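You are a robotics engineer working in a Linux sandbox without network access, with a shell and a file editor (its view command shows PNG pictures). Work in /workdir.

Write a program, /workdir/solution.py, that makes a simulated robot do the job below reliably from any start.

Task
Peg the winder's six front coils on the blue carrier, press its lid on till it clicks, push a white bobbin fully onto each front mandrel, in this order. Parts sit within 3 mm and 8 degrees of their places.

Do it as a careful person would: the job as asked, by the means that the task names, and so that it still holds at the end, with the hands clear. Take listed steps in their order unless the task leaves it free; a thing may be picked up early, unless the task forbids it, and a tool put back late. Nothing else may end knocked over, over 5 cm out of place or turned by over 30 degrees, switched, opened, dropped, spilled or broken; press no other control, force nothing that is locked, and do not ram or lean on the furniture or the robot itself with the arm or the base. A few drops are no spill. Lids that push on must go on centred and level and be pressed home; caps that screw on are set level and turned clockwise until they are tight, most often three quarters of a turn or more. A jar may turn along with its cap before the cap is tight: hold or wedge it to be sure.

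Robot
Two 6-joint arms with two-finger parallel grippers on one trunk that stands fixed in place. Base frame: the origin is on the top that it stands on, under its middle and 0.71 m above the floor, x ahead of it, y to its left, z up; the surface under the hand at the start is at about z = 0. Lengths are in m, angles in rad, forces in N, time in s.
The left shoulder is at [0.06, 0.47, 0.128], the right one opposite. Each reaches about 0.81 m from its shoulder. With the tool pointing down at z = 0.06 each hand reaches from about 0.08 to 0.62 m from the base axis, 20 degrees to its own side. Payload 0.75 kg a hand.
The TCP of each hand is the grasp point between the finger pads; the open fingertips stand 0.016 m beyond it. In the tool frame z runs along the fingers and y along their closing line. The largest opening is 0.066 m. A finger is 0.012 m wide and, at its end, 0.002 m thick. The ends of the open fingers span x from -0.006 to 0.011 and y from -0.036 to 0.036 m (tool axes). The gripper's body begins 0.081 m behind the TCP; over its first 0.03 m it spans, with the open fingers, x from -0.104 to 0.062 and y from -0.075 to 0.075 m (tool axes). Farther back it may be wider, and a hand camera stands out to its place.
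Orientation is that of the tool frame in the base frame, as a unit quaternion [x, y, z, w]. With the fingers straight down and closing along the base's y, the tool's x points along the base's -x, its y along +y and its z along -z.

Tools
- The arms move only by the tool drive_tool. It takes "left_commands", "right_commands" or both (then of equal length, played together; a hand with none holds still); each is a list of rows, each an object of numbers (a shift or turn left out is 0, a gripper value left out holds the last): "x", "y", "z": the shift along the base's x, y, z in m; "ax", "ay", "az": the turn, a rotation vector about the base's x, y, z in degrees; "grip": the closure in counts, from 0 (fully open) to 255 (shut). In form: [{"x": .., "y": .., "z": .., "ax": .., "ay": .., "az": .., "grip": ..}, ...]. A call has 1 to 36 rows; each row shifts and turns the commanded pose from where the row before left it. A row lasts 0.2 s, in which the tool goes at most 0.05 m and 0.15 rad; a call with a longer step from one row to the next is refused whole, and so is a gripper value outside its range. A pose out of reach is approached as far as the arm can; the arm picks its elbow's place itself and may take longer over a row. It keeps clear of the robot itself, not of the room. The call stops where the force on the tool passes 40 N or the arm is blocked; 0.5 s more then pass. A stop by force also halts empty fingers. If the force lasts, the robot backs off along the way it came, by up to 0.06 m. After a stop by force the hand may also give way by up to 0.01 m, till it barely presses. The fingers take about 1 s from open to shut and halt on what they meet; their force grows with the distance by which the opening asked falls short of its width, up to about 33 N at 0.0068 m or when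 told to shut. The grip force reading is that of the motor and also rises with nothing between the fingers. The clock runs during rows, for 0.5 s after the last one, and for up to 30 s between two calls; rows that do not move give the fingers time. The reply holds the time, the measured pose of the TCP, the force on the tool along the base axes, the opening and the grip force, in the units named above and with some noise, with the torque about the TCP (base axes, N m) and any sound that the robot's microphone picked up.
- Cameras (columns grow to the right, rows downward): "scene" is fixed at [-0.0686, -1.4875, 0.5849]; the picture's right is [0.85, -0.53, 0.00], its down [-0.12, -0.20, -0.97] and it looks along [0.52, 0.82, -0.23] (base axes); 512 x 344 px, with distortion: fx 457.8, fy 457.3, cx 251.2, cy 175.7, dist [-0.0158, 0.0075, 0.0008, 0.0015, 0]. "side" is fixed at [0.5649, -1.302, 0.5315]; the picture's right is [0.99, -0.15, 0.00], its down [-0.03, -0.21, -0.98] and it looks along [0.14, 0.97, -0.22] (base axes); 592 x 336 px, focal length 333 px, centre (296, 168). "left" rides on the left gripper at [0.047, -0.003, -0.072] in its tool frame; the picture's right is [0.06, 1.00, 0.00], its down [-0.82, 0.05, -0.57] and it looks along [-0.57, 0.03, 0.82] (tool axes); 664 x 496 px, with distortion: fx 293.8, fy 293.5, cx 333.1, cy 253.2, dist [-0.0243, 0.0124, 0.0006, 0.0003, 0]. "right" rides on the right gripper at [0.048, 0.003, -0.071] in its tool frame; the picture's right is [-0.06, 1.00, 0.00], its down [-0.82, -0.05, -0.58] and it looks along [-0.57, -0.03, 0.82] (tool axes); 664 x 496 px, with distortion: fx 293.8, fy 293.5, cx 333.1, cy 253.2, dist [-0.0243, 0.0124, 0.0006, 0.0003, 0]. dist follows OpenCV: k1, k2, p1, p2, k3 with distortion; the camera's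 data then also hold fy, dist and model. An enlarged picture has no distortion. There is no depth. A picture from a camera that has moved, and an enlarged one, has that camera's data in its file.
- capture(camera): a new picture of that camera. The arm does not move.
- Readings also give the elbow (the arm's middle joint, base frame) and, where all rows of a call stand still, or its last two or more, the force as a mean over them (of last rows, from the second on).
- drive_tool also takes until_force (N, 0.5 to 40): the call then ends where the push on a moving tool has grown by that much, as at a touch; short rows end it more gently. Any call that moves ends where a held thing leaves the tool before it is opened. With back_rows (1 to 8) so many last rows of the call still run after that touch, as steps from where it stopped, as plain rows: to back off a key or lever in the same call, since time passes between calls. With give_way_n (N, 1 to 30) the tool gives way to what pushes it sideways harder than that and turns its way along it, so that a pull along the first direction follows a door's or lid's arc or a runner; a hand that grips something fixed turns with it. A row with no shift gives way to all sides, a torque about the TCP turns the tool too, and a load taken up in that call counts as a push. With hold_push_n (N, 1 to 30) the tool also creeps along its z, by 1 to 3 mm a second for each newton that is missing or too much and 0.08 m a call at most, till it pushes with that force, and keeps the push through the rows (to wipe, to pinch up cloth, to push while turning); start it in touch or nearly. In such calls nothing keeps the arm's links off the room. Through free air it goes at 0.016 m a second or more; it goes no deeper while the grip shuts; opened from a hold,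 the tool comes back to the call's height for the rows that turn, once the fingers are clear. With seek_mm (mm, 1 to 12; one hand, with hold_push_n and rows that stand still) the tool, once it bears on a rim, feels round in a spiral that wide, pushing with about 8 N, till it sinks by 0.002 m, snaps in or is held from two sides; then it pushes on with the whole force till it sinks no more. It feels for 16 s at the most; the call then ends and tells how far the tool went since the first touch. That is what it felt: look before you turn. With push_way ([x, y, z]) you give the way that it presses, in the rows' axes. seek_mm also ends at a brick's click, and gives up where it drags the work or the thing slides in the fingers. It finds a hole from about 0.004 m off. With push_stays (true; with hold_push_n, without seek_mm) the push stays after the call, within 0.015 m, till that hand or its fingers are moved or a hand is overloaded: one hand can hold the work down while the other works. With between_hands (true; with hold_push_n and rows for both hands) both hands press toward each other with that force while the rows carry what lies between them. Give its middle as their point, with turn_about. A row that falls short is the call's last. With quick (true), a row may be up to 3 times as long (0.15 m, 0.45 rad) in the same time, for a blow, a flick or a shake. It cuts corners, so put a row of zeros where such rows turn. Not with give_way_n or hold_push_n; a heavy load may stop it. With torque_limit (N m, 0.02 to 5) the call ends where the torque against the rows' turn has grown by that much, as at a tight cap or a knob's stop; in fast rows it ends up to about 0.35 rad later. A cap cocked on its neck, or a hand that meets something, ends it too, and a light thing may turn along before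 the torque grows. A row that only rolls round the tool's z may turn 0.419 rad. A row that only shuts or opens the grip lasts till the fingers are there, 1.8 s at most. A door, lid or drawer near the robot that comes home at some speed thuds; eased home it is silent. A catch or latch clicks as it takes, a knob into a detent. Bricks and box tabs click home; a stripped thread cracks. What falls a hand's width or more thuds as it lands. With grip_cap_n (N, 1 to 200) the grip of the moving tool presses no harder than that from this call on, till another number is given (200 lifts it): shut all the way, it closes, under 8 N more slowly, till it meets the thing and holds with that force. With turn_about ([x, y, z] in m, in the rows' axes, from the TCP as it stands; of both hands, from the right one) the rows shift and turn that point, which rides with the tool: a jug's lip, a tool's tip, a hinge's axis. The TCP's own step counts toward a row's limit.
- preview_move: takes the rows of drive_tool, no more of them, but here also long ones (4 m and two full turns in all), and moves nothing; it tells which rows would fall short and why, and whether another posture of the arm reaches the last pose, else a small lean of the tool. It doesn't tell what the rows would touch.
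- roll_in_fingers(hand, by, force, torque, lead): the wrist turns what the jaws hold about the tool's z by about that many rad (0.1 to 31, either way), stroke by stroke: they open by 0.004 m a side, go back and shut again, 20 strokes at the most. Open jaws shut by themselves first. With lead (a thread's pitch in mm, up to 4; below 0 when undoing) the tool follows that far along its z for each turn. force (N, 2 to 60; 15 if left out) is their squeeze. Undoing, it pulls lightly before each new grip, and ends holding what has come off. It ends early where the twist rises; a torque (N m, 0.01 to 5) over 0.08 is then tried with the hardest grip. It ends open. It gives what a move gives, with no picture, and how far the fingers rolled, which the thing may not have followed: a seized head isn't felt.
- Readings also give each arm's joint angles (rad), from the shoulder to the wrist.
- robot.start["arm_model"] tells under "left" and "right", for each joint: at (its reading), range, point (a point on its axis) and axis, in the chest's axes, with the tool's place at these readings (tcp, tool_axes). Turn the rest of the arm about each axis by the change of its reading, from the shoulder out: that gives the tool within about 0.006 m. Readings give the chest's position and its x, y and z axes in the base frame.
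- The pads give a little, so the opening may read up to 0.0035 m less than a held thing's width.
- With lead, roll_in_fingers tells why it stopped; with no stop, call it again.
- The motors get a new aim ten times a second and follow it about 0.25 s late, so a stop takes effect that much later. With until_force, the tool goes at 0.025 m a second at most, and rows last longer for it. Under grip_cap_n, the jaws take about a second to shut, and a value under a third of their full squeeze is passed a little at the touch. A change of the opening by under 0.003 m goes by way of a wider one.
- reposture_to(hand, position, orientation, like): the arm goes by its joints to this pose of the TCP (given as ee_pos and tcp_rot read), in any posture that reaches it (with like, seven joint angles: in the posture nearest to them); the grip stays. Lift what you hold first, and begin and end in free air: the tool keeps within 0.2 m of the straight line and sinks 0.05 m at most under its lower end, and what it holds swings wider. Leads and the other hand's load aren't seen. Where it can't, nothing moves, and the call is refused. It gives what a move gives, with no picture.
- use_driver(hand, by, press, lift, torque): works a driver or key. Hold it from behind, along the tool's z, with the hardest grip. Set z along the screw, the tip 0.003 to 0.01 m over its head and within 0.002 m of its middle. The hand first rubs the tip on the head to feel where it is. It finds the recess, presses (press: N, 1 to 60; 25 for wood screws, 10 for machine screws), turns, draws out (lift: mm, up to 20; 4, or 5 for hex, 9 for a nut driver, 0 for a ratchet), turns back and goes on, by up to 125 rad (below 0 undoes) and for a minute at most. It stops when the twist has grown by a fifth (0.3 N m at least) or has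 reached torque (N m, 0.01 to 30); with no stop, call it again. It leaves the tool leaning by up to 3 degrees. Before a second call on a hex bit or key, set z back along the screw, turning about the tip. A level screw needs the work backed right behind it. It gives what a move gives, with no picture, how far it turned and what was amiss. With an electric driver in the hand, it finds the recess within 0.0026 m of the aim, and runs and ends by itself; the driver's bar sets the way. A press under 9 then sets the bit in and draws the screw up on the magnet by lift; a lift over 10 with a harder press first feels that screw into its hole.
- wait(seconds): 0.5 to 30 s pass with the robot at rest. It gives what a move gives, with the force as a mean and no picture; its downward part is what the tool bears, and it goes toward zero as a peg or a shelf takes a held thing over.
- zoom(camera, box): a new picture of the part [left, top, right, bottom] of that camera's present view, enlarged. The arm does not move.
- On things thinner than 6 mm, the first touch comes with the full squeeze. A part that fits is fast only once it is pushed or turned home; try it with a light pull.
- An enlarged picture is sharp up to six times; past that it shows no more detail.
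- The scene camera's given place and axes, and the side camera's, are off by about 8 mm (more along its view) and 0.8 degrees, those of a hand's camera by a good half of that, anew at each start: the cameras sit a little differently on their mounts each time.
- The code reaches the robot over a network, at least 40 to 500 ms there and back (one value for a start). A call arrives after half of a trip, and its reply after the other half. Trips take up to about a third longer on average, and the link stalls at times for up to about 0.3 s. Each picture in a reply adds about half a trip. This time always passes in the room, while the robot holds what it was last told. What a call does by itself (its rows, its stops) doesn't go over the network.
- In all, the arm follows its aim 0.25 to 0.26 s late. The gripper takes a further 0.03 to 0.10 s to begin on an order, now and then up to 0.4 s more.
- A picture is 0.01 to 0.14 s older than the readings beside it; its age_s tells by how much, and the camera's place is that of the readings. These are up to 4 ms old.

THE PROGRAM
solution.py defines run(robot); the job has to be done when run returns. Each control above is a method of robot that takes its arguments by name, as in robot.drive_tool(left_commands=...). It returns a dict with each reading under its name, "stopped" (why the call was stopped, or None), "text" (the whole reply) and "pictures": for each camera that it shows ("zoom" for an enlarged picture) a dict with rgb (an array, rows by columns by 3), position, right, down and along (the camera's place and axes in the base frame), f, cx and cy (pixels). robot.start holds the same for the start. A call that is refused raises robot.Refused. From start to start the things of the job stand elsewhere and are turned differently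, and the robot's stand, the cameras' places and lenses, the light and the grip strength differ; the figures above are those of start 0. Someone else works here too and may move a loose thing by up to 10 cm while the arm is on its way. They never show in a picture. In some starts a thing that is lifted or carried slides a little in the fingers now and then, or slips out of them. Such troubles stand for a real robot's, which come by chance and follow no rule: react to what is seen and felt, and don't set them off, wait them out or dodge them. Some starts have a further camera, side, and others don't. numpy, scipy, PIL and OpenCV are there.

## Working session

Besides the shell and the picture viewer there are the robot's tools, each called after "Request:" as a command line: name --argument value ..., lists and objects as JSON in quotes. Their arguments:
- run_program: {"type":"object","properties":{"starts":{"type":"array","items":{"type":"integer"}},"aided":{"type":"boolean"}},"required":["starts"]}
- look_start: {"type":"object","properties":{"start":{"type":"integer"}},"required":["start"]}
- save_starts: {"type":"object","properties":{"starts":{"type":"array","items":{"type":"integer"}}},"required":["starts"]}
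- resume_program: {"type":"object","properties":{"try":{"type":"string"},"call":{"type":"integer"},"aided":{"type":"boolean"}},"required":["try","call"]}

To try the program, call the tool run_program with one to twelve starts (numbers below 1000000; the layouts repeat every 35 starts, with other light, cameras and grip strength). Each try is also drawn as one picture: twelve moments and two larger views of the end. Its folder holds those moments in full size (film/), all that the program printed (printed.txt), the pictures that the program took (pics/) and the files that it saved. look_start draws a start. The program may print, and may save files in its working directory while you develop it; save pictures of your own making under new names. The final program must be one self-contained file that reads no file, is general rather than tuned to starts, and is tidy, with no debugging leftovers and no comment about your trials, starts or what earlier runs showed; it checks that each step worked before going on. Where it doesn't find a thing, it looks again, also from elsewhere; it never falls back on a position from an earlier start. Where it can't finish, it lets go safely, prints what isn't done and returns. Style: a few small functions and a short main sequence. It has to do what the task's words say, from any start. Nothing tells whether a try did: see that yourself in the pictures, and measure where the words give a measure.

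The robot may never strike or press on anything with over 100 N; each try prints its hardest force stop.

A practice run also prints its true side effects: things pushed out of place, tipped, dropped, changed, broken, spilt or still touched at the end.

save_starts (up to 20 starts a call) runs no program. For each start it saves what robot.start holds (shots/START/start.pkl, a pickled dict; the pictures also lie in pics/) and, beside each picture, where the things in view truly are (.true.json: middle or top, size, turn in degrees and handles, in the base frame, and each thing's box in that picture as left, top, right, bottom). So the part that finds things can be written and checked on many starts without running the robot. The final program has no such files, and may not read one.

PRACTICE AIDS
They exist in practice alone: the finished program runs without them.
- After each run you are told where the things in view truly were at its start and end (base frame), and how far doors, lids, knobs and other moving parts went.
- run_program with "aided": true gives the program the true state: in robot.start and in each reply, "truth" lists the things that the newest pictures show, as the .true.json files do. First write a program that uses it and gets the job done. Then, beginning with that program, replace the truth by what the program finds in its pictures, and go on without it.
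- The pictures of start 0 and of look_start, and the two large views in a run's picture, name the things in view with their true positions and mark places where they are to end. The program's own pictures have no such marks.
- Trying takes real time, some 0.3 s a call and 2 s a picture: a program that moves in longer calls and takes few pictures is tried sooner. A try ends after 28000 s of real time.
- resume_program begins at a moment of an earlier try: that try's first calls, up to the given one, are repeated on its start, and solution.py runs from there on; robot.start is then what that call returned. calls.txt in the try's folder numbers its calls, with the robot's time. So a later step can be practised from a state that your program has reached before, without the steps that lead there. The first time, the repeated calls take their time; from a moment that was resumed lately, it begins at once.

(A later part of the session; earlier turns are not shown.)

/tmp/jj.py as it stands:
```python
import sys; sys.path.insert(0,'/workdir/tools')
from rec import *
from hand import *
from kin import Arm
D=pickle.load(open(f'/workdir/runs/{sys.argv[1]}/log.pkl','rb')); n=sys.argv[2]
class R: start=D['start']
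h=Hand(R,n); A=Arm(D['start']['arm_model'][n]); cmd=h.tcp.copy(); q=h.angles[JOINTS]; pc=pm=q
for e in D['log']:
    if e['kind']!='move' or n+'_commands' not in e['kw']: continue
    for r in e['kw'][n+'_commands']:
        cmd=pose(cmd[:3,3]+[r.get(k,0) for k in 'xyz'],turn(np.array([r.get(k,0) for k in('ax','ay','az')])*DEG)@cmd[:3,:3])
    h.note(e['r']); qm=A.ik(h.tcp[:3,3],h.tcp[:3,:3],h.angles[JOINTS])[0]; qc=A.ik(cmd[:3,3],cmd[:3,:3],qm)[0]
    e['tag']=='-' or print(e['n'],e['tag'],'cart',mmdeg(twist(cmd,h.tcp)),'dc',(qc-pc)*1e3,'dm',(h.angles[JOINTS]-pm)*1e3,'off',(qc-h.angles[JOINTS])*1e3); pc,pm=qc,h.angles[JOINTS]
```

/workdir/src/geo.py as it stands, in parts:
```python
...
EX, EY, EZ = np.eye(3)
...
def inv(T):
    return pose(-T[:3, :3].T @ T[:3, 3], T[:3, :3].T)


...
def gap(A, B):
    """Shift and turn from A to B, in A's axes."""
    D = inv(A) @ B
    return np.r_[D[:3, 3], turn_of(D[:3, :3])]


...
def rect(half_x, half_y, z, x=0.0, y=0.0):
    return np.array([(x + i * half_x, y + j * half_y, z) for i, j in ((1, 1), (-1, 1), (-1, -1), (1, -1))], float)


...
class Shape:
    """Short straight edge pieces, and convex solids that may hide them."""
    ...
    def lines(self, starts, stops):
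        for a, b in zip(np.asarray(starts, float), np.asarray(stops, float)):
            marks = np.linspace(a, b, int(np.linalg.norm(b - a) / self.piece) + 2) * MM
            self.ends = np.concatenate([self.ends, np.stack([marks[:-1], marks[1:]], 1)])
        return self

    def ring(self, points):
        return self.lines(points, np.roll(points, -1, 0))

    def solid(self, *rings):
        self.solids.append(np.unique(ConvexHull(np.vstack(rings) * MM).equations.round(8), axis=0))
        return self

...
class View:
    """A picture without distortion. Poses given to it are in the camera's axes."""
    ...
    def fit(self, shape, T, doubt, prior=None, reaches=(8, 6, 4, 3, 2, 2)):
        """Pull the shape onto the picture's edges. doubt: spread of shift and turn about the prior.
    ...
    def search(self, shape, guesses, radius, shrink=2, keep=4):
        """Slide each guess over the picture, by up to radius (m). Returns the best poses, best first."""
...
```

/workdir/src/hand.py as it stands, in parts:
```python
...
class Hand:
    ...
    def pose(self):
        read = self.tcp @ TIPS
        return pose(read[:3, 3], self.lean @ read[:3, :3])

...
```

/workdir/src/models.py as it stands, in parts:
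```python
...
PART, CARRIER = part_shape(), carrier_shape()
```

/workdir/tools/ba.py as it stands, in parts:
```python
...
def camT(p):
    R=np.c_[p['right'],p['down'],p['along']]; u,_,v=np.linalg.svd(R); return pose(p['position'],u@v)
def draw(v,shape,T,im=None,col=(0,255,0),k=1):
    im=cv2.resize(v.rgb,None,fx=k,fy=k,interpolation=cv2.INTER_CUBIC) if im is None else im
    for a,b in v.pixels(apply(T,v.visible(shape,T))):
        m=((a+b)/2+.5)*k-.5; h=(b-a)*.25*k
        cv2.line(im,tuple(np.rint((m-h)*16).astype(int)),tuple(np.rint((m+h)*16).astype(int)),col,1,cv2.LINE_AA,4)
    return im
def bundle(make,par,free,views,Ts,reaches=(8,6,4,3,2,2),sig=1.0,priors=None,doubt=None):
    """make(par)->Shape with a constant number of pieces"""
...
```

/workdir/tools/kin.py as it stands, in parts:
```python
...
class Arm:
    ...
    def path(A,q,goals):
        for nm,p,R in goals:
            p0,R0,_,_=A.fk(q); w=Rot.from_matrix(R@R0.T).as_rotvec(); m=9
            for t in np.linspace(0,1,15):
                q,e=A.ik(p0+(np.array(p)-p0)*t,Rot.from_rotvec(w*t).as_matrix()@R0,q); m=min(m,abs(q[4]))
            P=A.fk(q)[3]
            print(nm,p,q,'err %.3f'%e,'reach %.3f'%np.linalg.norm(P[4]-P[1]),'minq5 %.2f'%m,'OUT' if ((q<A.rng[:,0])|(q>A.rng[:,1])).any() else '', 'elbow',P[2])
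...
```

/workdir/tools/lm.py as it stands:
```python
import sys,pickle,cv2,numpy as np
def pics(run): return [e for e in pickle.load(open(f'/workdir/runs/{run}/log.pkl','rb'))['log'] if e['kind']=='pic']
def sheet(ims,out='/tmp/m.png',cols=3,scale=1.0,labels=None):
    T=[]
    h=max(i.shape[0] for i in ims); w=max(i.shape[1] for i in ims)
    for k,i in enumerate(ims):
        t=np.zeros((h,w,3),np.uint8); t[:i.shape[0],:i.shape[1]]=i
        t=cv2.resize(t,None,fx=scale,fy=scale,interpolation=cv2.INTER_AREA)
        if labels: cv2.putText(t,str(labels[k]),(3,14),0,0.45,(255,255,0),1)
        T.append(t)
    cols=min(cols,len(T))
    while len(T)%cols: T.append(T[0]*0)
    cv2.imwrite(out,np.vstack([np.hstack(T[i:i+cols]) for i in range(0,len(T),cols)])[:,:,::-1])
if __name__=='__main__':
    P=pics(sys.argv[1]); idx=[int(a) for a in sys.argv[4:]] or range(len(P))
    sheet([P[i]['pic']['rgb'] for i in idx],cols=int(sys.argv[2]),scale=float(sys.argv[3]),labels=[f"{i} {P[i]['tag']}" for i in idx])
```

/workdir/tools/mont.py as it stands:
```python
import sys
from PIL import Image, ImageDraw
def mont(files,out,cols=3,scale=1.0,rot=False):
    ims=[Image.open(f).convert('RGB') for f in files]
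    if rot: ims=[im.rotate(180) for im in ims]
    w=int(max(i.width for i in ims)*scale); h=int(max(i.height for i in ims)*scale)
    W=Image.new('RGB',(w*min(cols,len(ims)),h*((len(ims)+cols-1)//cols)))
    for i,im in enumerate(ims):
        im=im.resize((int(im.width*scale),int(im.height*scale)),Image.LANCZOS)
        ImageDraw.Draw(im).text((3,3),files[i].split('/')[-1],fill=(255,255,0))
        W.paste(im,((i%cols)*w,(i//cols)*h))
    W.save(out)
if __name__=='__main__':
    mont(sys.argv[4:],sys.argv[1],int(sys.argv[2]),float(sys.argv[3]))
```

Request:
run_program --starts '[0]'

```text
start 0: the program ran to its end; ended at 105 s after 88 calls; force stops 0; side effects: none; picture: runs/011_start0/film.png
truly, at the start (base frame, m): blue coil carrier middle [0.235, 0.048, 0.013], turned -88.0 degrees; wound coil middle [0.398, 0.074, 0.227], turned -90.0 degrees; wound coil middle [0.398, -0.026, 0.227], turned -90.0 degrees; wound coil middle [0.398, -0.126, 0.227], turned -90.0 degrees; wound coil middle [0.398, -0.226, 0.227], turned -90.0 degrees; wound coil middle [0.398, -0.326, 0.227], turned -90.0 degrees; wound coil middle [0.398, -0.426, 0.227], turned -90.0 degrees; clear carrier lid middle [0.233, -0.118, 0.024], turned -101.0 degrees; wound coil middle [0.635, 0.074, 0.297], turned -90.0 degrees; wound coil middle [0.635, -0.026, 0.297], turned -90.0 degrees; wound coil middle [0.635, -0.126, 0.297], turned -90.0 degrees; wound coil middle [0.635, -0.226, 0.297], turned -90.0 degrees; wound coil middle [0.635, -0.326, 0.297], turned -90.0 degrees; wound coil middle [0.635, -0.426, 0.297], turned -90.0 degrees; white bobbin middle [0.26, -0.381, 0.019], turned -91.0 degrees; white bobbin middle [0.259, -0.425, 0.019], turned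 -91.0 degrees
truly, at the end (base frame, m): blue coil carrier middle [0.235, 0.048, 0.013], turned -88.0 degrees; wound coil middle [0.398, 0.074, 0.227], turned -90.0 degrees; wound coil middle [0.398, -0.026, 0.227], turned -90.0 degrees; wound coil middle [0.398, -0.126, 0.227], turned -90.0 degrees; wound coil middle [0.398, -0.226, 0.227], turned -90.0 degrees; wound coil middle [0.398, -0.326, 0.227], turned -90.0 degrees; wound coil middle [0.398, -0.426, 0.227], turned -90.0 degrees; clear carrier lid middle [0.233, -0.118, 0.024], turned -101.0 degrees; wound coil middle [0.635, 0.074, 0.297], turned -90.0 degrees; wound coil middle [0.635, -0.026, 0.297], turned -90.0 degrees; wound coil middle [0.635, -0.126, 0.297], turned -90.0 degrees; wound coil middle [0.635, -0.226, 0.297], turned -90.0 degrees; wound coil middle [0.635, -0.326, 0.297], turned -90.0 degrees; wound coil middle [0.635, -0.426, 0.297], turned -90.0 degrees; white bobbin middle [0.26, -0.381, 0.019], turned -91.0 degrees; white bobbin middle [0.259, -0.425, 0.019], turned -91.0 degrees
```

```bash
cd /workdir && python /tmp/jj.py 011_start0 right
```

```text
1  cart [-1.1 -0.5  1.8 -0.   0.   0.2] dc [  634.1  -126.5  1288.7 -1895.4  -814.5  1890.8] dm [  637.  -140.  1290. -1892.  -818.  1880.] off [-2.9 13.5 -1.3 -3.4  3.5 10.8]
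3 A cart [-2.9 -3.7 -2.8 -1.1  0.   0.2] dc [-85.7  26.3 -18.4 -65.  -59.6  27.7] dm [-70.  14.   0. -51. -49.  14.] off [ -2.9  11.5 -20.3   1.6  -3.5   8.8]
5 A cart [-3.7 -3.7 -3.5 -1.1  0.1  0.1] dc [-85.7  26.3 -18.4 -65.  -59.6  27.7] dm [-73.  18.   0. -52. -51.  18.] off [ -7.9  11.5 -21.3  -2.4  -6.5   8.8]
7 A cart [-3.7 -2.9 -3.  -1.1  0.1  0.1] dc [-85.7  26.3 -18.4 -65.  -59.6  27.7] dm [-73.  21.  -3. -52. -52.  15.] off [-11.9   9.5 -18.3  -5.4  -8.5  12.8]
9 A cart [-2.4 -2.5 -3.2 -1.1  0.   0.2] dc [-85.7  26.3 -18.4 -65.  -59.6  27.7] dm [-75.  14.  -4. -56. -54.  15.] off [ -4.9   4.5 -16.3   3.6  -3.5   7.8]
11 A cart [-2.8 -4.1 -3.5 -1.1  0.   0.1] dc [-85.7  26.3 -18.4 -65.  -59.6  27.7] dm [-77.  16.   0. -56. -52.  15.] off [ -0.9   9.5 -21.3   3.6  -3.5   7.8]
13 A cart [-3.4 -3.9 -3.  -1.1  0.1  0.2] dc [-85.7  26.3 -18.4 -65.  -59.6  27.7] dm [-72.  14.  -1. -50. -51.  14.] off [ -5.9  11.5 -20.3  -2.4  -4.5  10.8]
15 A cart [-3.2 -3.1 -3.9 -1.1  0.1  0.1] dc [-85.7  26.3 -18.4 -65.  -59.6  27.7] dm [-77.  21.  -1. -57. -54.  21.] off [ -7.9   6.5 -20.3  -0.4  -6.5   5.8]
17 A cart [-3.7 -2.4 -3.8 -1.1  0.1  0.1] dc [-85.7  26.3 -18.4 -65.  -59.6  27.7] dm [-71.  17.  -2. -53. -50.  15.] off [-11.9   6.5 -18.3  -3.4 -10.5   7.8]
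19 D cart [-3.6 -3.1 -2.9 -1.   0.   0.2] dc [-85.7  26.3 -18.4 -65.  -59.6  27.7] dm [-73.   7.  -2. -50. -53.   9.] off [ -7.9  11.5 -18.3  -2.4  -6.5  10.8]
21 D cart [-3.4 -2.4 -3.2 -1.1  0.1  0.2] dc [-85.7  26.3 -18.4 -65.  -59.6  27.7] dm [-73.  14.  -2. -54. -53.  14.] off [ -9.9   8.5 -18.3  -2.4  -6.5  10.8]
23 D cart [-3.5 -3.  -2.3 -1.   0.   0.2] dc [-85.7  26.3 -18.4 -65.  -59.6  27.7] dm [-80.  14.   0. -58. -58.  16.] off [ -9.9  13.5 -18.3  -3.4  -4.5  13.8]
25 D cart [-3.4 -2.4 -3.6 -1.1  0.   0.1] dc [-85.7  26.3 -18.4 -65.  -59.6  27.7] dm [-77.  26.  -3. -57. -52.  22.] off [ -9.9   6.5 -18.3  -2.4  -8.5   7.8]
27 D cart [-3.1 -2.4 -3.8 -1.1  0.1  0.2] dc [-85.7  26.3 -18.4 -65.  -59.6  27.7] dm [-79.  19.  -2. -57. -56.  17.] off [ -7.9   4.5 -18.3  -0.4  -6.5   5.8]
29 D cart [-2.2 -2.6 -3.8 -1.   0.   0.2] dc [-85.7  26.3 -18.4 -65.  -59.6  27.7] dm [-82.  19.   0. -62. -57.  23.] off [ -2.9   4.5 -18.3   4.6  -3.5   1.8]
31 D cart [-3.4 -3.1 -2.7 -1.1  0.   0.2] dc [-85.7  26.3 -18.4 -65.  -59.6  27.7] dm [-77.  16.  -2. -57. -56.  15.] off [ -7.9  11.5 -18.3  -2.4  -4.5  12.8]
33 D cart [-3.7 -2.8 -3.1 -1.   0.   0.2] dc [-85.7  26.3 -18.4 -65.  -59.6  27.7] dm [-71.  15.  -2. -54. -51.  16.] off [-11.9   8.5 -18.3  -2.4  -8.5  10.8]
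34 B cart [-3.6 -2.5 -3.5 -1.1  0.2  0.3] dc [ 0.8  1.1 -0.8  0.5  0.7  0.1] dm [ 0.  4. -2.  0.  0.  2.] off [-11.1   5.6 -17.1  -1.9  -7.8   8.9]
35 B cart [-3.5 -2.6 -3.3 -1.1  0.1  0.2] dc [ 0.8  1.1 -0.8  0.5  0.7  0.1] dm [0. 0. 0. 0. 0. 0.] off [-10.3   6.7 -17.9  -1.4  -7.1   9. ]
36 B cart [-2.9 -2.2 -4.2 -1.1  0.2  0.2] dc [ 0.8  1.1 -0.8  0.5  0.7  0.1] dm [ 0.  3. -2.  0.  0.  1.] off [ -9.4   4.8 -16.7  -0.9  -6.4   8.1]
37 B cart [-2.8 -2.4 -4.  -1.1  0.2  0.2] dc [ 0.8  1.1 -0.8  0.5  0.7  0.1] dm [0. 0. 0. 0. 0. 0.] off [ -8.6   5.9 -17.5  -0.4  -5.7   8.2]
38 B cart [-2.8 -2.6 -3.8 -1.   0.2  0.2] dc [ 0.8  1.1 -0.8  0.5  0.7  0.1] dm [ 0.  2. -1.  0.  0.  0.] off [ -7.7   5.  -17.3   0.2  -5.    8.3]
39 B cart [-2.5 -2.2 -3.1 -1.1  0.1  0.1] dc [ 0.8  1.1 -0.8  0.5  0.7  0.1] dm [ 0.  0. -2.  0.  0.  0.] off [ -6.9   6.1 -16.1   0.7  -4.3   8.4]
40 B cart [-2.2 -2.1 -2.2 -0.8  0.   0.2] dc [ 0.8  1.1 -0.8  0.5  0.7  0.1] dm [ 0.  2. -3.  0.  0.  0.] off [ -6.1   5.2 -13.9   1.2  -3.6   8.5]
41 B cart [-2.1 -2.3 -2.  -0.8  0.   0.2] dc [ 0.8  1.1 -0.8  0.5  0.7  0.1] dm [0. 0. 0. 0. 0. 0.] off [ -5.3   6.3 -14.7   1.7  -2.9   8.6]
42 B cart [-2.1 -2.5 -1.9 -0.7  0.   0.1] dc [ 0.8  1.1 -0.8  0.5  0.7  0.1] dm [ 0.  0. -2.  0.  0.  0.] off [ -4.4   7.4 -13.4   2.2  -2.3   8.6]
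43 B cart [-1.9 -2.8 -2.1 -0.9  0.   0.1] dc [ 0.8  1.1 -0.8  0.5  0.7  0.1] dm [-2.  3.  0.  0.  2.  0.] off [ -1.6   5.4 -14.2   2.8  -3.6   8.7]
44 B cart [-1.8 -3.  -2.  -0.9  0.   0.1] dc [ 0.8  1.1 -0.8  0.5  0.7  0.1] dm [2. 0. 0. 0. 0. 0.] off [ -2.8   6.5 -15.    3.3  -2.9   8.8]
45 B cart [-1.8 -3.2 -1.9 -0.9  0.   0.1] dc [ 0.8  1.1 -0.8  0.5  0.7  0.1] dm [ 0.  0. -2.  1.  0.  0.] off [ -2.    7.6 -13.8   2.8  -2.2   8.9]
46 B cart [-1.7 -3.4 -1.9 -0.9  0.   0.1] dc [ 0.8  1.1 -0.8  0.5  0.7  0.1] dm [0. 0. 0. 0. 1. 0.] off [ -1.2   8.7 -14.6   3.3  -2.6   9. ]
47 B cart [-1.7 -3.3 -1.9 -0.9  0.   0.1] dc [ 0.8  1.1 -0.8  0.5  0.7  0.1] dm [0. 0. 0. 0. 0. 0.] off [ -0.3   9.8 -15.4   3.8  -1.9   9.1]
48 B cart [-1.7 -3.4 -2.  -0.9  0.   0.1] dc [ 0.8  1.1 -0.8  0.5  0.7  0.1] dm [0. 2. 0. 0. 0. 0.] off [  0.5   8.9 -16.2   4.3  -1.2   9.2]
49 B cart [-1.6 -3.6 -1.8 -0.8  0.  -0. ] dc [ 0.8  1.1 -0.8  0.5  0.7  0.1] dm [ 0.  0. -2.  0.  0.  0.] off [  1.3   9.9 -15.    4.8  -0.6   9.2]
50 B cart [-1.6 -3.8 -1.9 -1.   0.  -0. ] dc [ 0.8  1.1 -0.8  0.5  0.7  0.1] dm [0. 0. 0. 0. 0. 0.] off [  2.1  11.  -15.8   5.3   0.1   9.3]
51 B cart [-1.3 -3.4 -2.8 -1.1  0.   0.1] dc [ 0.8  1.1 -0.8  0.5  0.7  0.1] dm [0. 5. 0. 0. 0. 0.] off [  2.9   7.1 -16.6   5.8   0.7   9.4]
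52 B cart [-2.1 -3.7 -2.5 -1.   0.  -0. ] dc [ 0.8  1.1 -0.8  0.5  0.7  0.1] dm [ 3.  0. -1.  4.  4.  0.] off [  0.7   8.2 -16.4   2.3  -2.6   9.5]
53 B cart [-2.1 -3.8 -2.4 -1.   0.  -0. ] dc [ 0.8  1.1 -0.8  0.5  0.7  0.1] dm [2. 0. 0. 0. 0. 2.] off [ -0.5   9.2 -17.2   2.8  -2.    7.6]
54 B2 cart [-1.7 -3.  -3.1 -1.   0.  -0. ] dc [-0.8 -1.1  0.8 -0.5 -0.7 -0.1] dm [0. 4. 0. 0. 0. 2.] off [ -1.3   4.2 -16.4   2.3  -2.6   5.5]
55 B2 cart [-1.6 -2.6 -3.  -0.9  0.   0.1] dc [-0.8 -1.1  0.8 -0.5 -0.7 -0.1] dm [ 0.  0. -2.  0.  0.  0.] off [ -2.1   3.1 -13.6   1.8  -3.3   5.4]
56 B2 cart [-1.6 -2.2 -2.8 -1.   0.  -0. ] dc [-0.8 -1.1  0.8 -0.5 -0.7 -0.1] dm [0. 0. 0. 0. 0. 0.] off [ -2.9   2.  -12.8   1.3  -3.9   5.3]
57 B2 cart [-1.5 -1.6 -2.9 -0.9  0.1  0.1] dc [-0.8 -1.1  0.8 -0.5 -0.7 -0.1] dm [ 0.  0.  0.  0. -2.  0.] off [ -3.7   0.9 -12.    0.8  -2.6   5.2]
58 B2 cart [-1.4 -1.2 -2.8 -0.9  0.1  0.1] dc [-0.8 -1.1  0.8 -0.5 -0.7 -0.1] dm [0. 0. 0. 0. 0. 0.] off [ -4.5  -0.1 -11.2   0.3  -3.2   5.2]
59 B2 cart [-1.4 -0.9 -2.7 -0.9  0.   0.1] dc [-0.8 -1.1  0.8 -0.5 -0.7 -0.1] dm [0. 0. 0. 0. 0. 0.] off [ -5.3  -1.2 -10.4  -0.2  -3.9   5.1]
60 B2 cart [-1.3 -0.6 -2.6 -0.8  0.   0.2] dc [-0.8 -1.1  0.8 -0.5 -0.7 -0.1] dm [ 0.  0.  0. -2.  0.  0.] off [-6.2 -2.3 -9.6  1.3 -4.6  5. ]
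61 B2 cart [-0.9 -0.1 -2.6 -0.9  0.2  0.2] dc [-0.8 -1.1  0.8 -0.5 -0.7 -0.1] dm [-4.  0.  0. -2. -3.  0.] off [-3.  -3.4 -8.8  2.8 -2.2  4.9]
62 B2 cart [-1.  -0.  -2.1 -0.6  0.   0.2] dc [-0.8 -1.1  0.8 -0.5 -0.7 -0.1] dm [-1. -2. -2. -1. -2.  0.] off [-2.8 -2.5 -6.   3.3 -0.9  4.8]
63 B2 cart [-1.   0.2 -2.1 -0.7  0.   0.2] dc [-0.8 -1.1  0.8 -0.5 -0.7 -0.1] dm [0. 0. 0. 0. 0. 0.] off [-3.6 -3.6 -5.2  2.8 -1.6  4.7]
64 B2 cart [-1.1  0.3 -1.4 -0.6  0.   0.2] dc [-0.8 -1.1  0.8 -0.5 -0.7 -0.1] dm [ 0. -3.  2.  0.  0.  0.] off [-4.4 -1.6 -6.4  2.2 -2.3  4.6]
65 B2 cart [-1.1  0.5 -1.4 -0.6  0.   0.2] dc [-0.8 -1.1  0.8 -0.5 -0.7 -0.1] dm [0. 0. 0. 0. 2. 0.] off [-5.3 -2.7 -5.7  1.7 -4.9  4.6]
66 B2 cart [-1.1  0.7 -1.4 -0.6  0.   0.2] dc [-0.8 -1.1  0.8 -0.5 -0.7 -0.1] dm [0. 0. 0. 0. 0. 0.] off [-6.1 -3.8 -4.9  1.2 -5.6  4.5]
67 B2 cart [-1.4  0.5 -0.6 -0.4 -0.1  0.2] dc [-0.8 -1.1  0.8 -0.5 -0.7 -0.1] dm [ 0. -6.  0.  0. -4.  2.] off [-6.9  1.1 -4.1  0.7 -2.3  2.4]
68 B2 cart [-1.4  0.7 -0.7 -0.4 -0.1  0.2] dc [-0.8 -1.1  0.8 -0.5 -0.7 -0.1] dm [0. 0. 0. 0. 0. 0.] off [-7.7  0.  -3.3  0.2 -3.   2.3]
69 C cart [-1.4  0.6 -1.2 -0.4  0.   0.2] dc [-0.  -1.8 -0.9  0.9 -0.9 -2.7] dm [0. 0. 0. 0. 0. 0.] off [-7.7 -1.8 -4.2  1.1 -3.9 -0.4]
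70 C cart [-1.3  0.5 -2.  -0.4  0.   0.2] dc [-0.  -1.8 -0.9  0.9 -0.9 -2.7] dm [-2.  0.  0.  0. -2.  0.] off [-5.7 -3.6 -5.1  2.  -2.7 -3.2]
71 C cart [-1.   0.3 -1.9 -0.4  0.   0.2] dc [ 0.  -1.8 -0.9  0.9 -0.9 -2.7] dm [-2. -3.  2.  0. -1. -4.] off [-3.7 -2.3 -8.1  3.  -2.6 -1.9]
72 C cart [-1.3  0.1 -2.  -0.5  0.   0.2] dc [ 0.  -1.8 -0.9  0.9 -0.9 -2.7] dm [ 0. -2.  0.  0. -2. -3.] off [-3.7 -2.1 -9.   3.9 -1.4 -1.6]
73 C cart [-1.5 -0.4 -1.4 -0.5  0.   0.3] dc [-0.  -1.8 -0.9  0.9 -0.8 -2.7] dm [-2. -5. -2.  0. -2. -5.] off [-1.7  1.1 -7.9  4.9 -0.3  0.6]
74 C cart [-1.5 -0.5 -1.7 -0.5  0.   0.3] dc [ 0.  -1.7 -0.9  0.9 -0.8 -2.7] dm [ 0. -2.  0.  0.  0. -2.] off [-1.7  1.4 -8.9  5.8 -1.1 -0.1]
75 C cart [-1.3 -0.5 -1.6 -0.6 -0.1  0.4] dc [ 0.  -1.7 -0.9  0.9 -0.8 -2.7] dm [ 0. -2.  0.  0. -2. -2.] off [-1.7  1.6 -9.8  6.7  0.  -0.8]
76 C cart [-1.3 -0.6 -2.  -0.6 -0.2  0.2] dc [-0.  -1.7 -0.9  0.9 -0.8 -2.7] dm [ 0. -1.  0.  0.  0. -2.] off [ -1.7   0.9 -10.7   7.7  -0.8  -1.5]
77 C cart [-1.6 -1.2 -2.5 -0.6  0.   0.2] dc [ 0.  -1.7 -0.9  0.9 -0.8 -2.7] dm [ 0. -2.  0.  5.  0. -3.] off [ -1.7   1.2 -11.7   3.6  -1.6  -1.2]
78 C cart [-1.5 -1.2 -2.9 -0.6  0.   0.1] dc [ 0.  -1.7 -1.   0.9 -0.8 -2.7] dm [ 0.  0.  0.  0.  0. -2.] off [ -1.7  -0.5 -12.6   4.6  -2.4  -1.9]
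79 C cart [-1.5 -1.1 -3.4 -0.8  0.   0.2] dc [-0.  -1.7 -1.   0.9 -0.8 -2.7] dm [ 0.  0.  0.  0.  0. -2.] off [ -1.7  -2.2 -13.6   5.5  -3.3  -2.6]
80 C cart [-1.5 -1.1 -3.7 -0.7  0.   0.1] dc [ 0.  -1.7 -1.   0.9 -0.8 -2.7] dm [ 0.  0.  0.  0.  0. -1.] off [ -1.7  -3.9 -14.6   6.5  -4.1  -4.3]
81 C cart [-1.5 -1.3 -3.8 -0.7  0.   0.1] dc [ 0.  -1.7 -1.   0.9 -0.8 -2.7] dm [ 0. -4. -2.  0. -1. -2.] off [ -1.7  -1.6 -13.5   7.4  -3.9  -5. ]
82 C cart [-1.6 -2.  -3.1 -0.8  0.   0.2] dc [ 0.  -1.7 -1.   1.  -0.8 -2.7] dm [ 0. -5.  0.  3. -2. -9.] off [ -1.7   1.7 -14.5   5.4  -2.7   1.3]
83 C cart [-1.5 -1.9 -3.5 -0.8  0.   0.2] dc [ 0.  -1.7 -1.   1.  -0.8 -2.7] dm [0. 0. 0. 0. 0. 0.] off [ -1.7  -0.  -15.4   6.3  -3.5  -1.4]
84 Z cart [-1.5 -1.8 -3.4 -0.7  0.   0.1] dc [-0.  0. -0. -0.  0.  0.] dm [0. 0. 0. 0. 0. 0.] off [ -1.7  -0.  -15.4   6.3  -3.5  -1.4]
85 Z cart [-1.4 -1.7 -3.2 -0.7  0.   0.1] dc [ 0.  0. -0.  0.  0.  0.] dm [ 0.  0. -2.  0.  0.  0.] off [ -1.7  -0.  -13.4   6.3  -3.5  -1.4]
86 Z cart [-1.4 -1.7 -3.1 -0.7  0.   0.2] dc [ 0.  0.  0. -0.  0.  0.] dm [0. 0. 0. 0. 0. 0.] off [ -1.7  -0.  -13.4   6.3  -3.5  -1.4]
87 Z cart [-1.8 -1.5 -3.  -0.7  0.   0.1] dc [-0. -0.  0. -0. -0.  0.] dm [0. 0. 0. 0. 0. 0.] off [ -1.7  -0.  -13.4   6.3  -3.5  -1.4]
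88 Z cart [-1.7 -1.5 -2.9 -0.7  0.   0.1] dc [ 0.  0. -0.  0.  0.  0.] dm [ 0. -2.  0.  0.  0.  0.] off [ -1.7   2.  -13.4   6.3  -3.5  -1.4]
```

```bash
cd /workdir/runs/010_start0; python ../../tools/mont.py /tmp/a.png 2 1 pics/046_zoom.png pics/050_zoom.png pics/052_zoom.png pics/056_zoom.png
```

```text
(no output)
```

View /tmp/a.png

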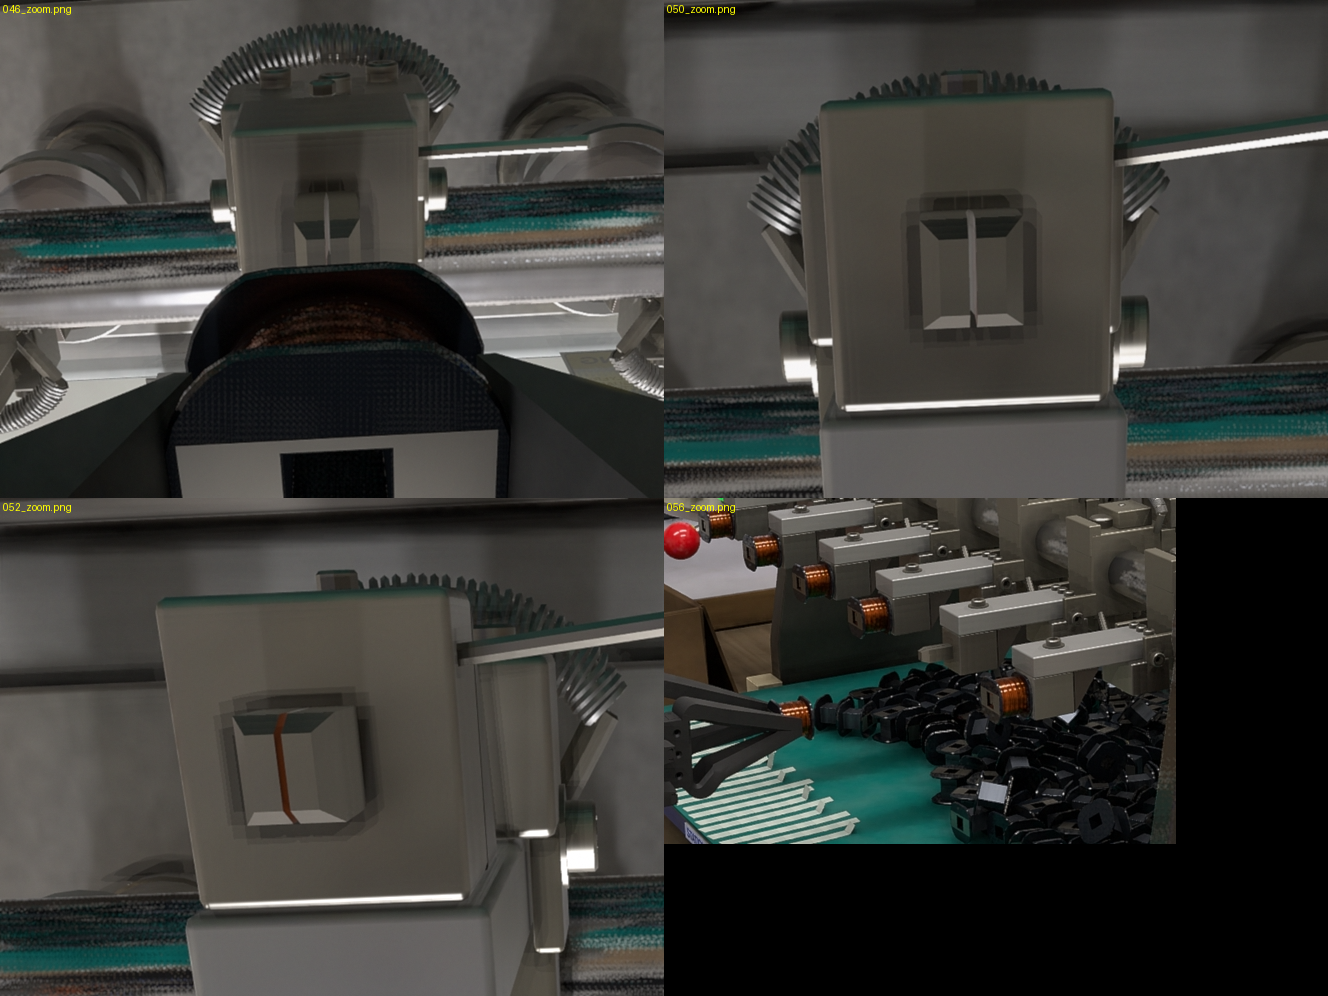

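```bash
cd /workdir && cat > old/mand.py <<'E'
import sys; sys.path.insert(0,'/workdir/tools')
from ba import *
from hand import *
P=pics('010_start0'); print([(i,e['n']) for i,e in enumerate(P)])
def make(p):
    s=Shape(3.13)
    face=np.array([(p['dn'],p['hy'],p['L']),(-p['up'],p['hy'],p['L']),(-p['up'],-p['hy'],p['L']),(p['dn'],-p['hy'],p['L'])])
    s.ring(face)
    neck,tip=rect(p['w'],p['w'],p['n']),rect(p['t'],p['t'],p['z'])
    s.ring(neck).ring(tip).lines(neck,tip).lines(neck,rect(p['w'],p['w'],p['L'])).solid(tip,neck,rect(p['w'],p['w'],19))
    return s
par=dict(dn=13,up=13,hy=12,L=19,w=3.9,t=2.7,n=6.5,z=4)
# coil pose in reading coordinates from the close view
e=P[4]; v=View(e['pic']); C=camT(e['pic']); W=pose([.3885,-.326,.227],np.c_[-EZ,EY,EX]); T0=inv(C)@W
g=[pose(T0[:3,3]*k,T0[:3,:3]) for k in np.arange(.85,1.15,.03)]
T,sh=max([v.fit(PART,T,np.r_[[.02]*3,[.05]*3]) for T in v.search(PART,g,.02,shrink=3)],key=lambda x:x[1]); W=C@T; print(sh,W[:3,3])
use=[P[i] for i in (8,10,11)]; views=[View(e['pic']) for e in use]; Ts=[]
b=Shape(3).solid(rect(12,13,0),rect(12,13,19))
views[0].blockers=[(b,T)]
S=make(par)
for e,v in zip(use,views):
    T0=inv(camT(e['pic']))@W
    T1,sh=v.fit(S,v.search(S,[T0],.004,shrink=2)[0],np.r_[[.002]*3,[.005]*3],reaches=(12,10,8,6,4)); print(sh,gap(T0,T1)*1e3); Ts.append(T1)
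par,Ts=bundle(make,par,['dn','up','hy','w','t','n','z'],views,Ts,sig=1,reaches=(10,8,6,4,4,3,3))
for e,T in zip(use,Ts): print(gap(inv(camT(e['pic']))@W,T)*[1e3,1e3,1e3,57,57,57])
sheet([draw(v,make(par),T) for v,T in zip(views,Ts)],cols=2)
E
python old/mand.py
```

```text
[(0, 2), (1, 3), (2, 12), (3, 15), (4, 24), (5, 26), (6, 35), (7, 37), (8, 39), (9, 41), (10, 43), (11, 45), (12, 47), (13, 48), (14, 49)]
0.8316831683168316 [ 0.39 -0.32  0.23]
0.5757575757575758 [-1.64 -0.86 -2.99  0.15 -0.63  0.07]
0.47761194029850745 [-0.05 -1.75 -3.6   2.46  1.    1.22]
0.6 [-0.16 -1.86 -0.15 -3.65 -4.63  2.85]
{'dn': 12.89, 'up': 12.92, 'hy': 12.1, 'L': 19.0, 'w': 3.95, 't': 2.63, 'n': 6.54, 'z': 3.98} median res 0.2
[-0.3  -0.81 -4.12  0.52 -3.42  0.34]
[-0.14 -1.65 -3.6   0.54  0.16  0.34]
[-0.17 -2.35  0.6  -1.31 -0.79  0.19]
```

View /tmp/m.png

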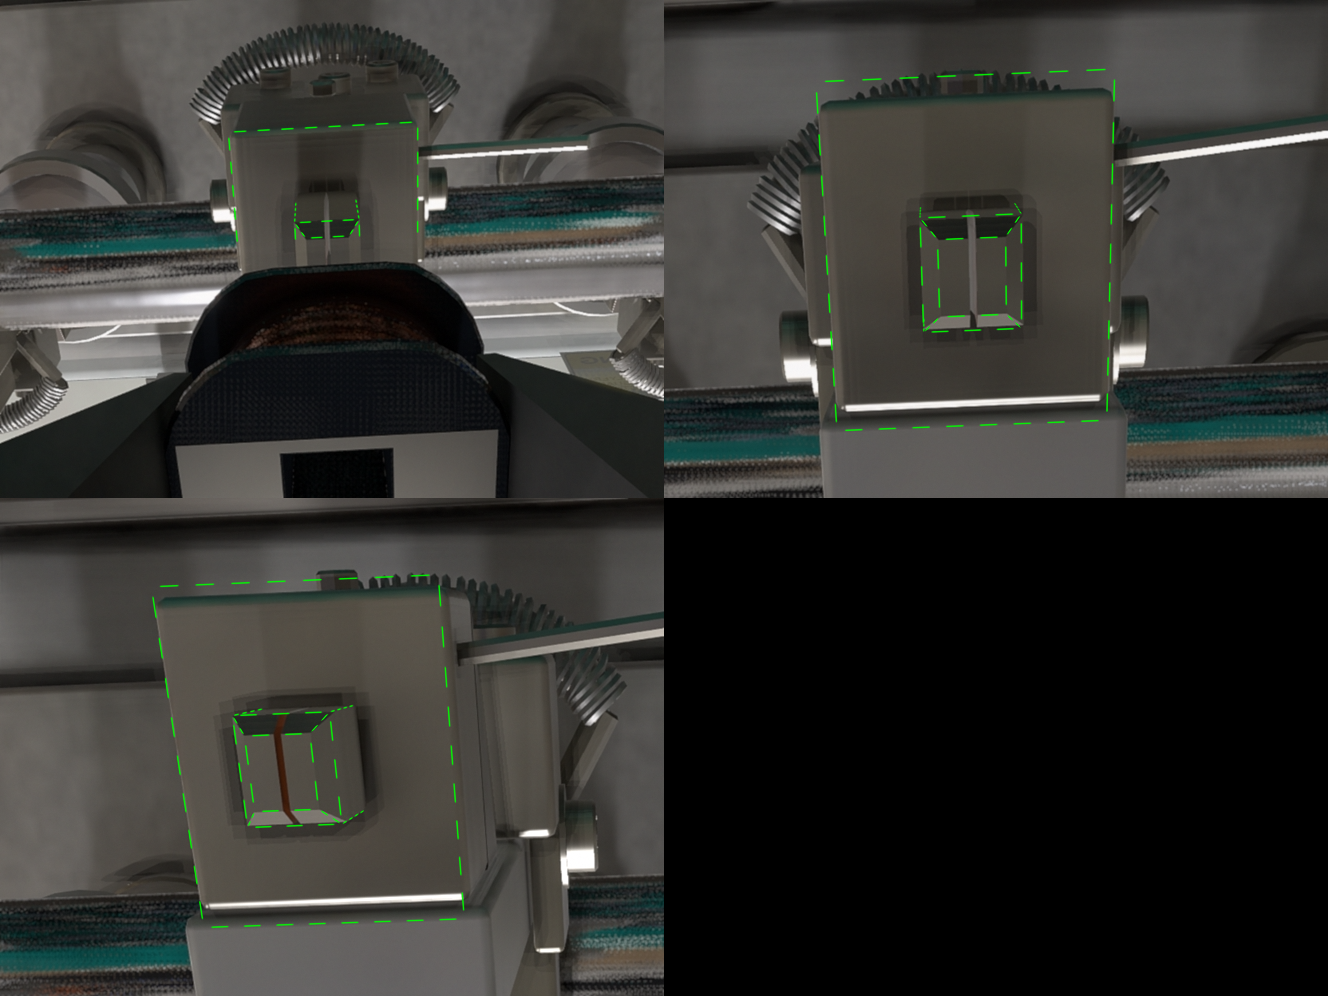

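```bash
cd /workdir && sed -i 's/par=dict(dn=13,up=13,hy=12,L=19,w=3.9,t=2.7,n=6.5,z=4)/par=dict(dn=11.8,up=11.8,hy=11.6,L=19,w=3.9,t=2.7,n=6.5,z=4)/' old/mand.py && python old/mand.py
```

```text
[(0, 2), (1, 3), (2, 12), (3, 15), (4, 24), (5, 26), (6, 35), (7, 37), (8, 39), (9, 41), (10, 43), (11, 45), (12, 47), (13, 48), (14, 49)]
0.8316831683168316 [ 0.39 -0.32  0.23]
0.7714285714285715 [-0.23 -0.59 -4.63 -1.27  2.91  0.83]
0.5538461538461539 [-0.46 -1.78  0.49  0.74  7.8  -0.04]
0.6470588235294118 [-0.23 -2.27  0.73  3.76  5.89  2.69]
{'dn': 11.67, 'up': 11.0, 'hy': 11.68, 'L': 19.0, 'w': 3.8, 't': 2.57, 'n': 6.41, 'z': 3.57} median res 0.18
[-0.6  -0.92 -4.05 -1.01  1.7   0.09]
[ 0.06 -1.54 -4.09 -0.26 -1.21 -0.02]
[ 0.3  -1.15 -5.56 -0.78 -0.92  0.17]
```

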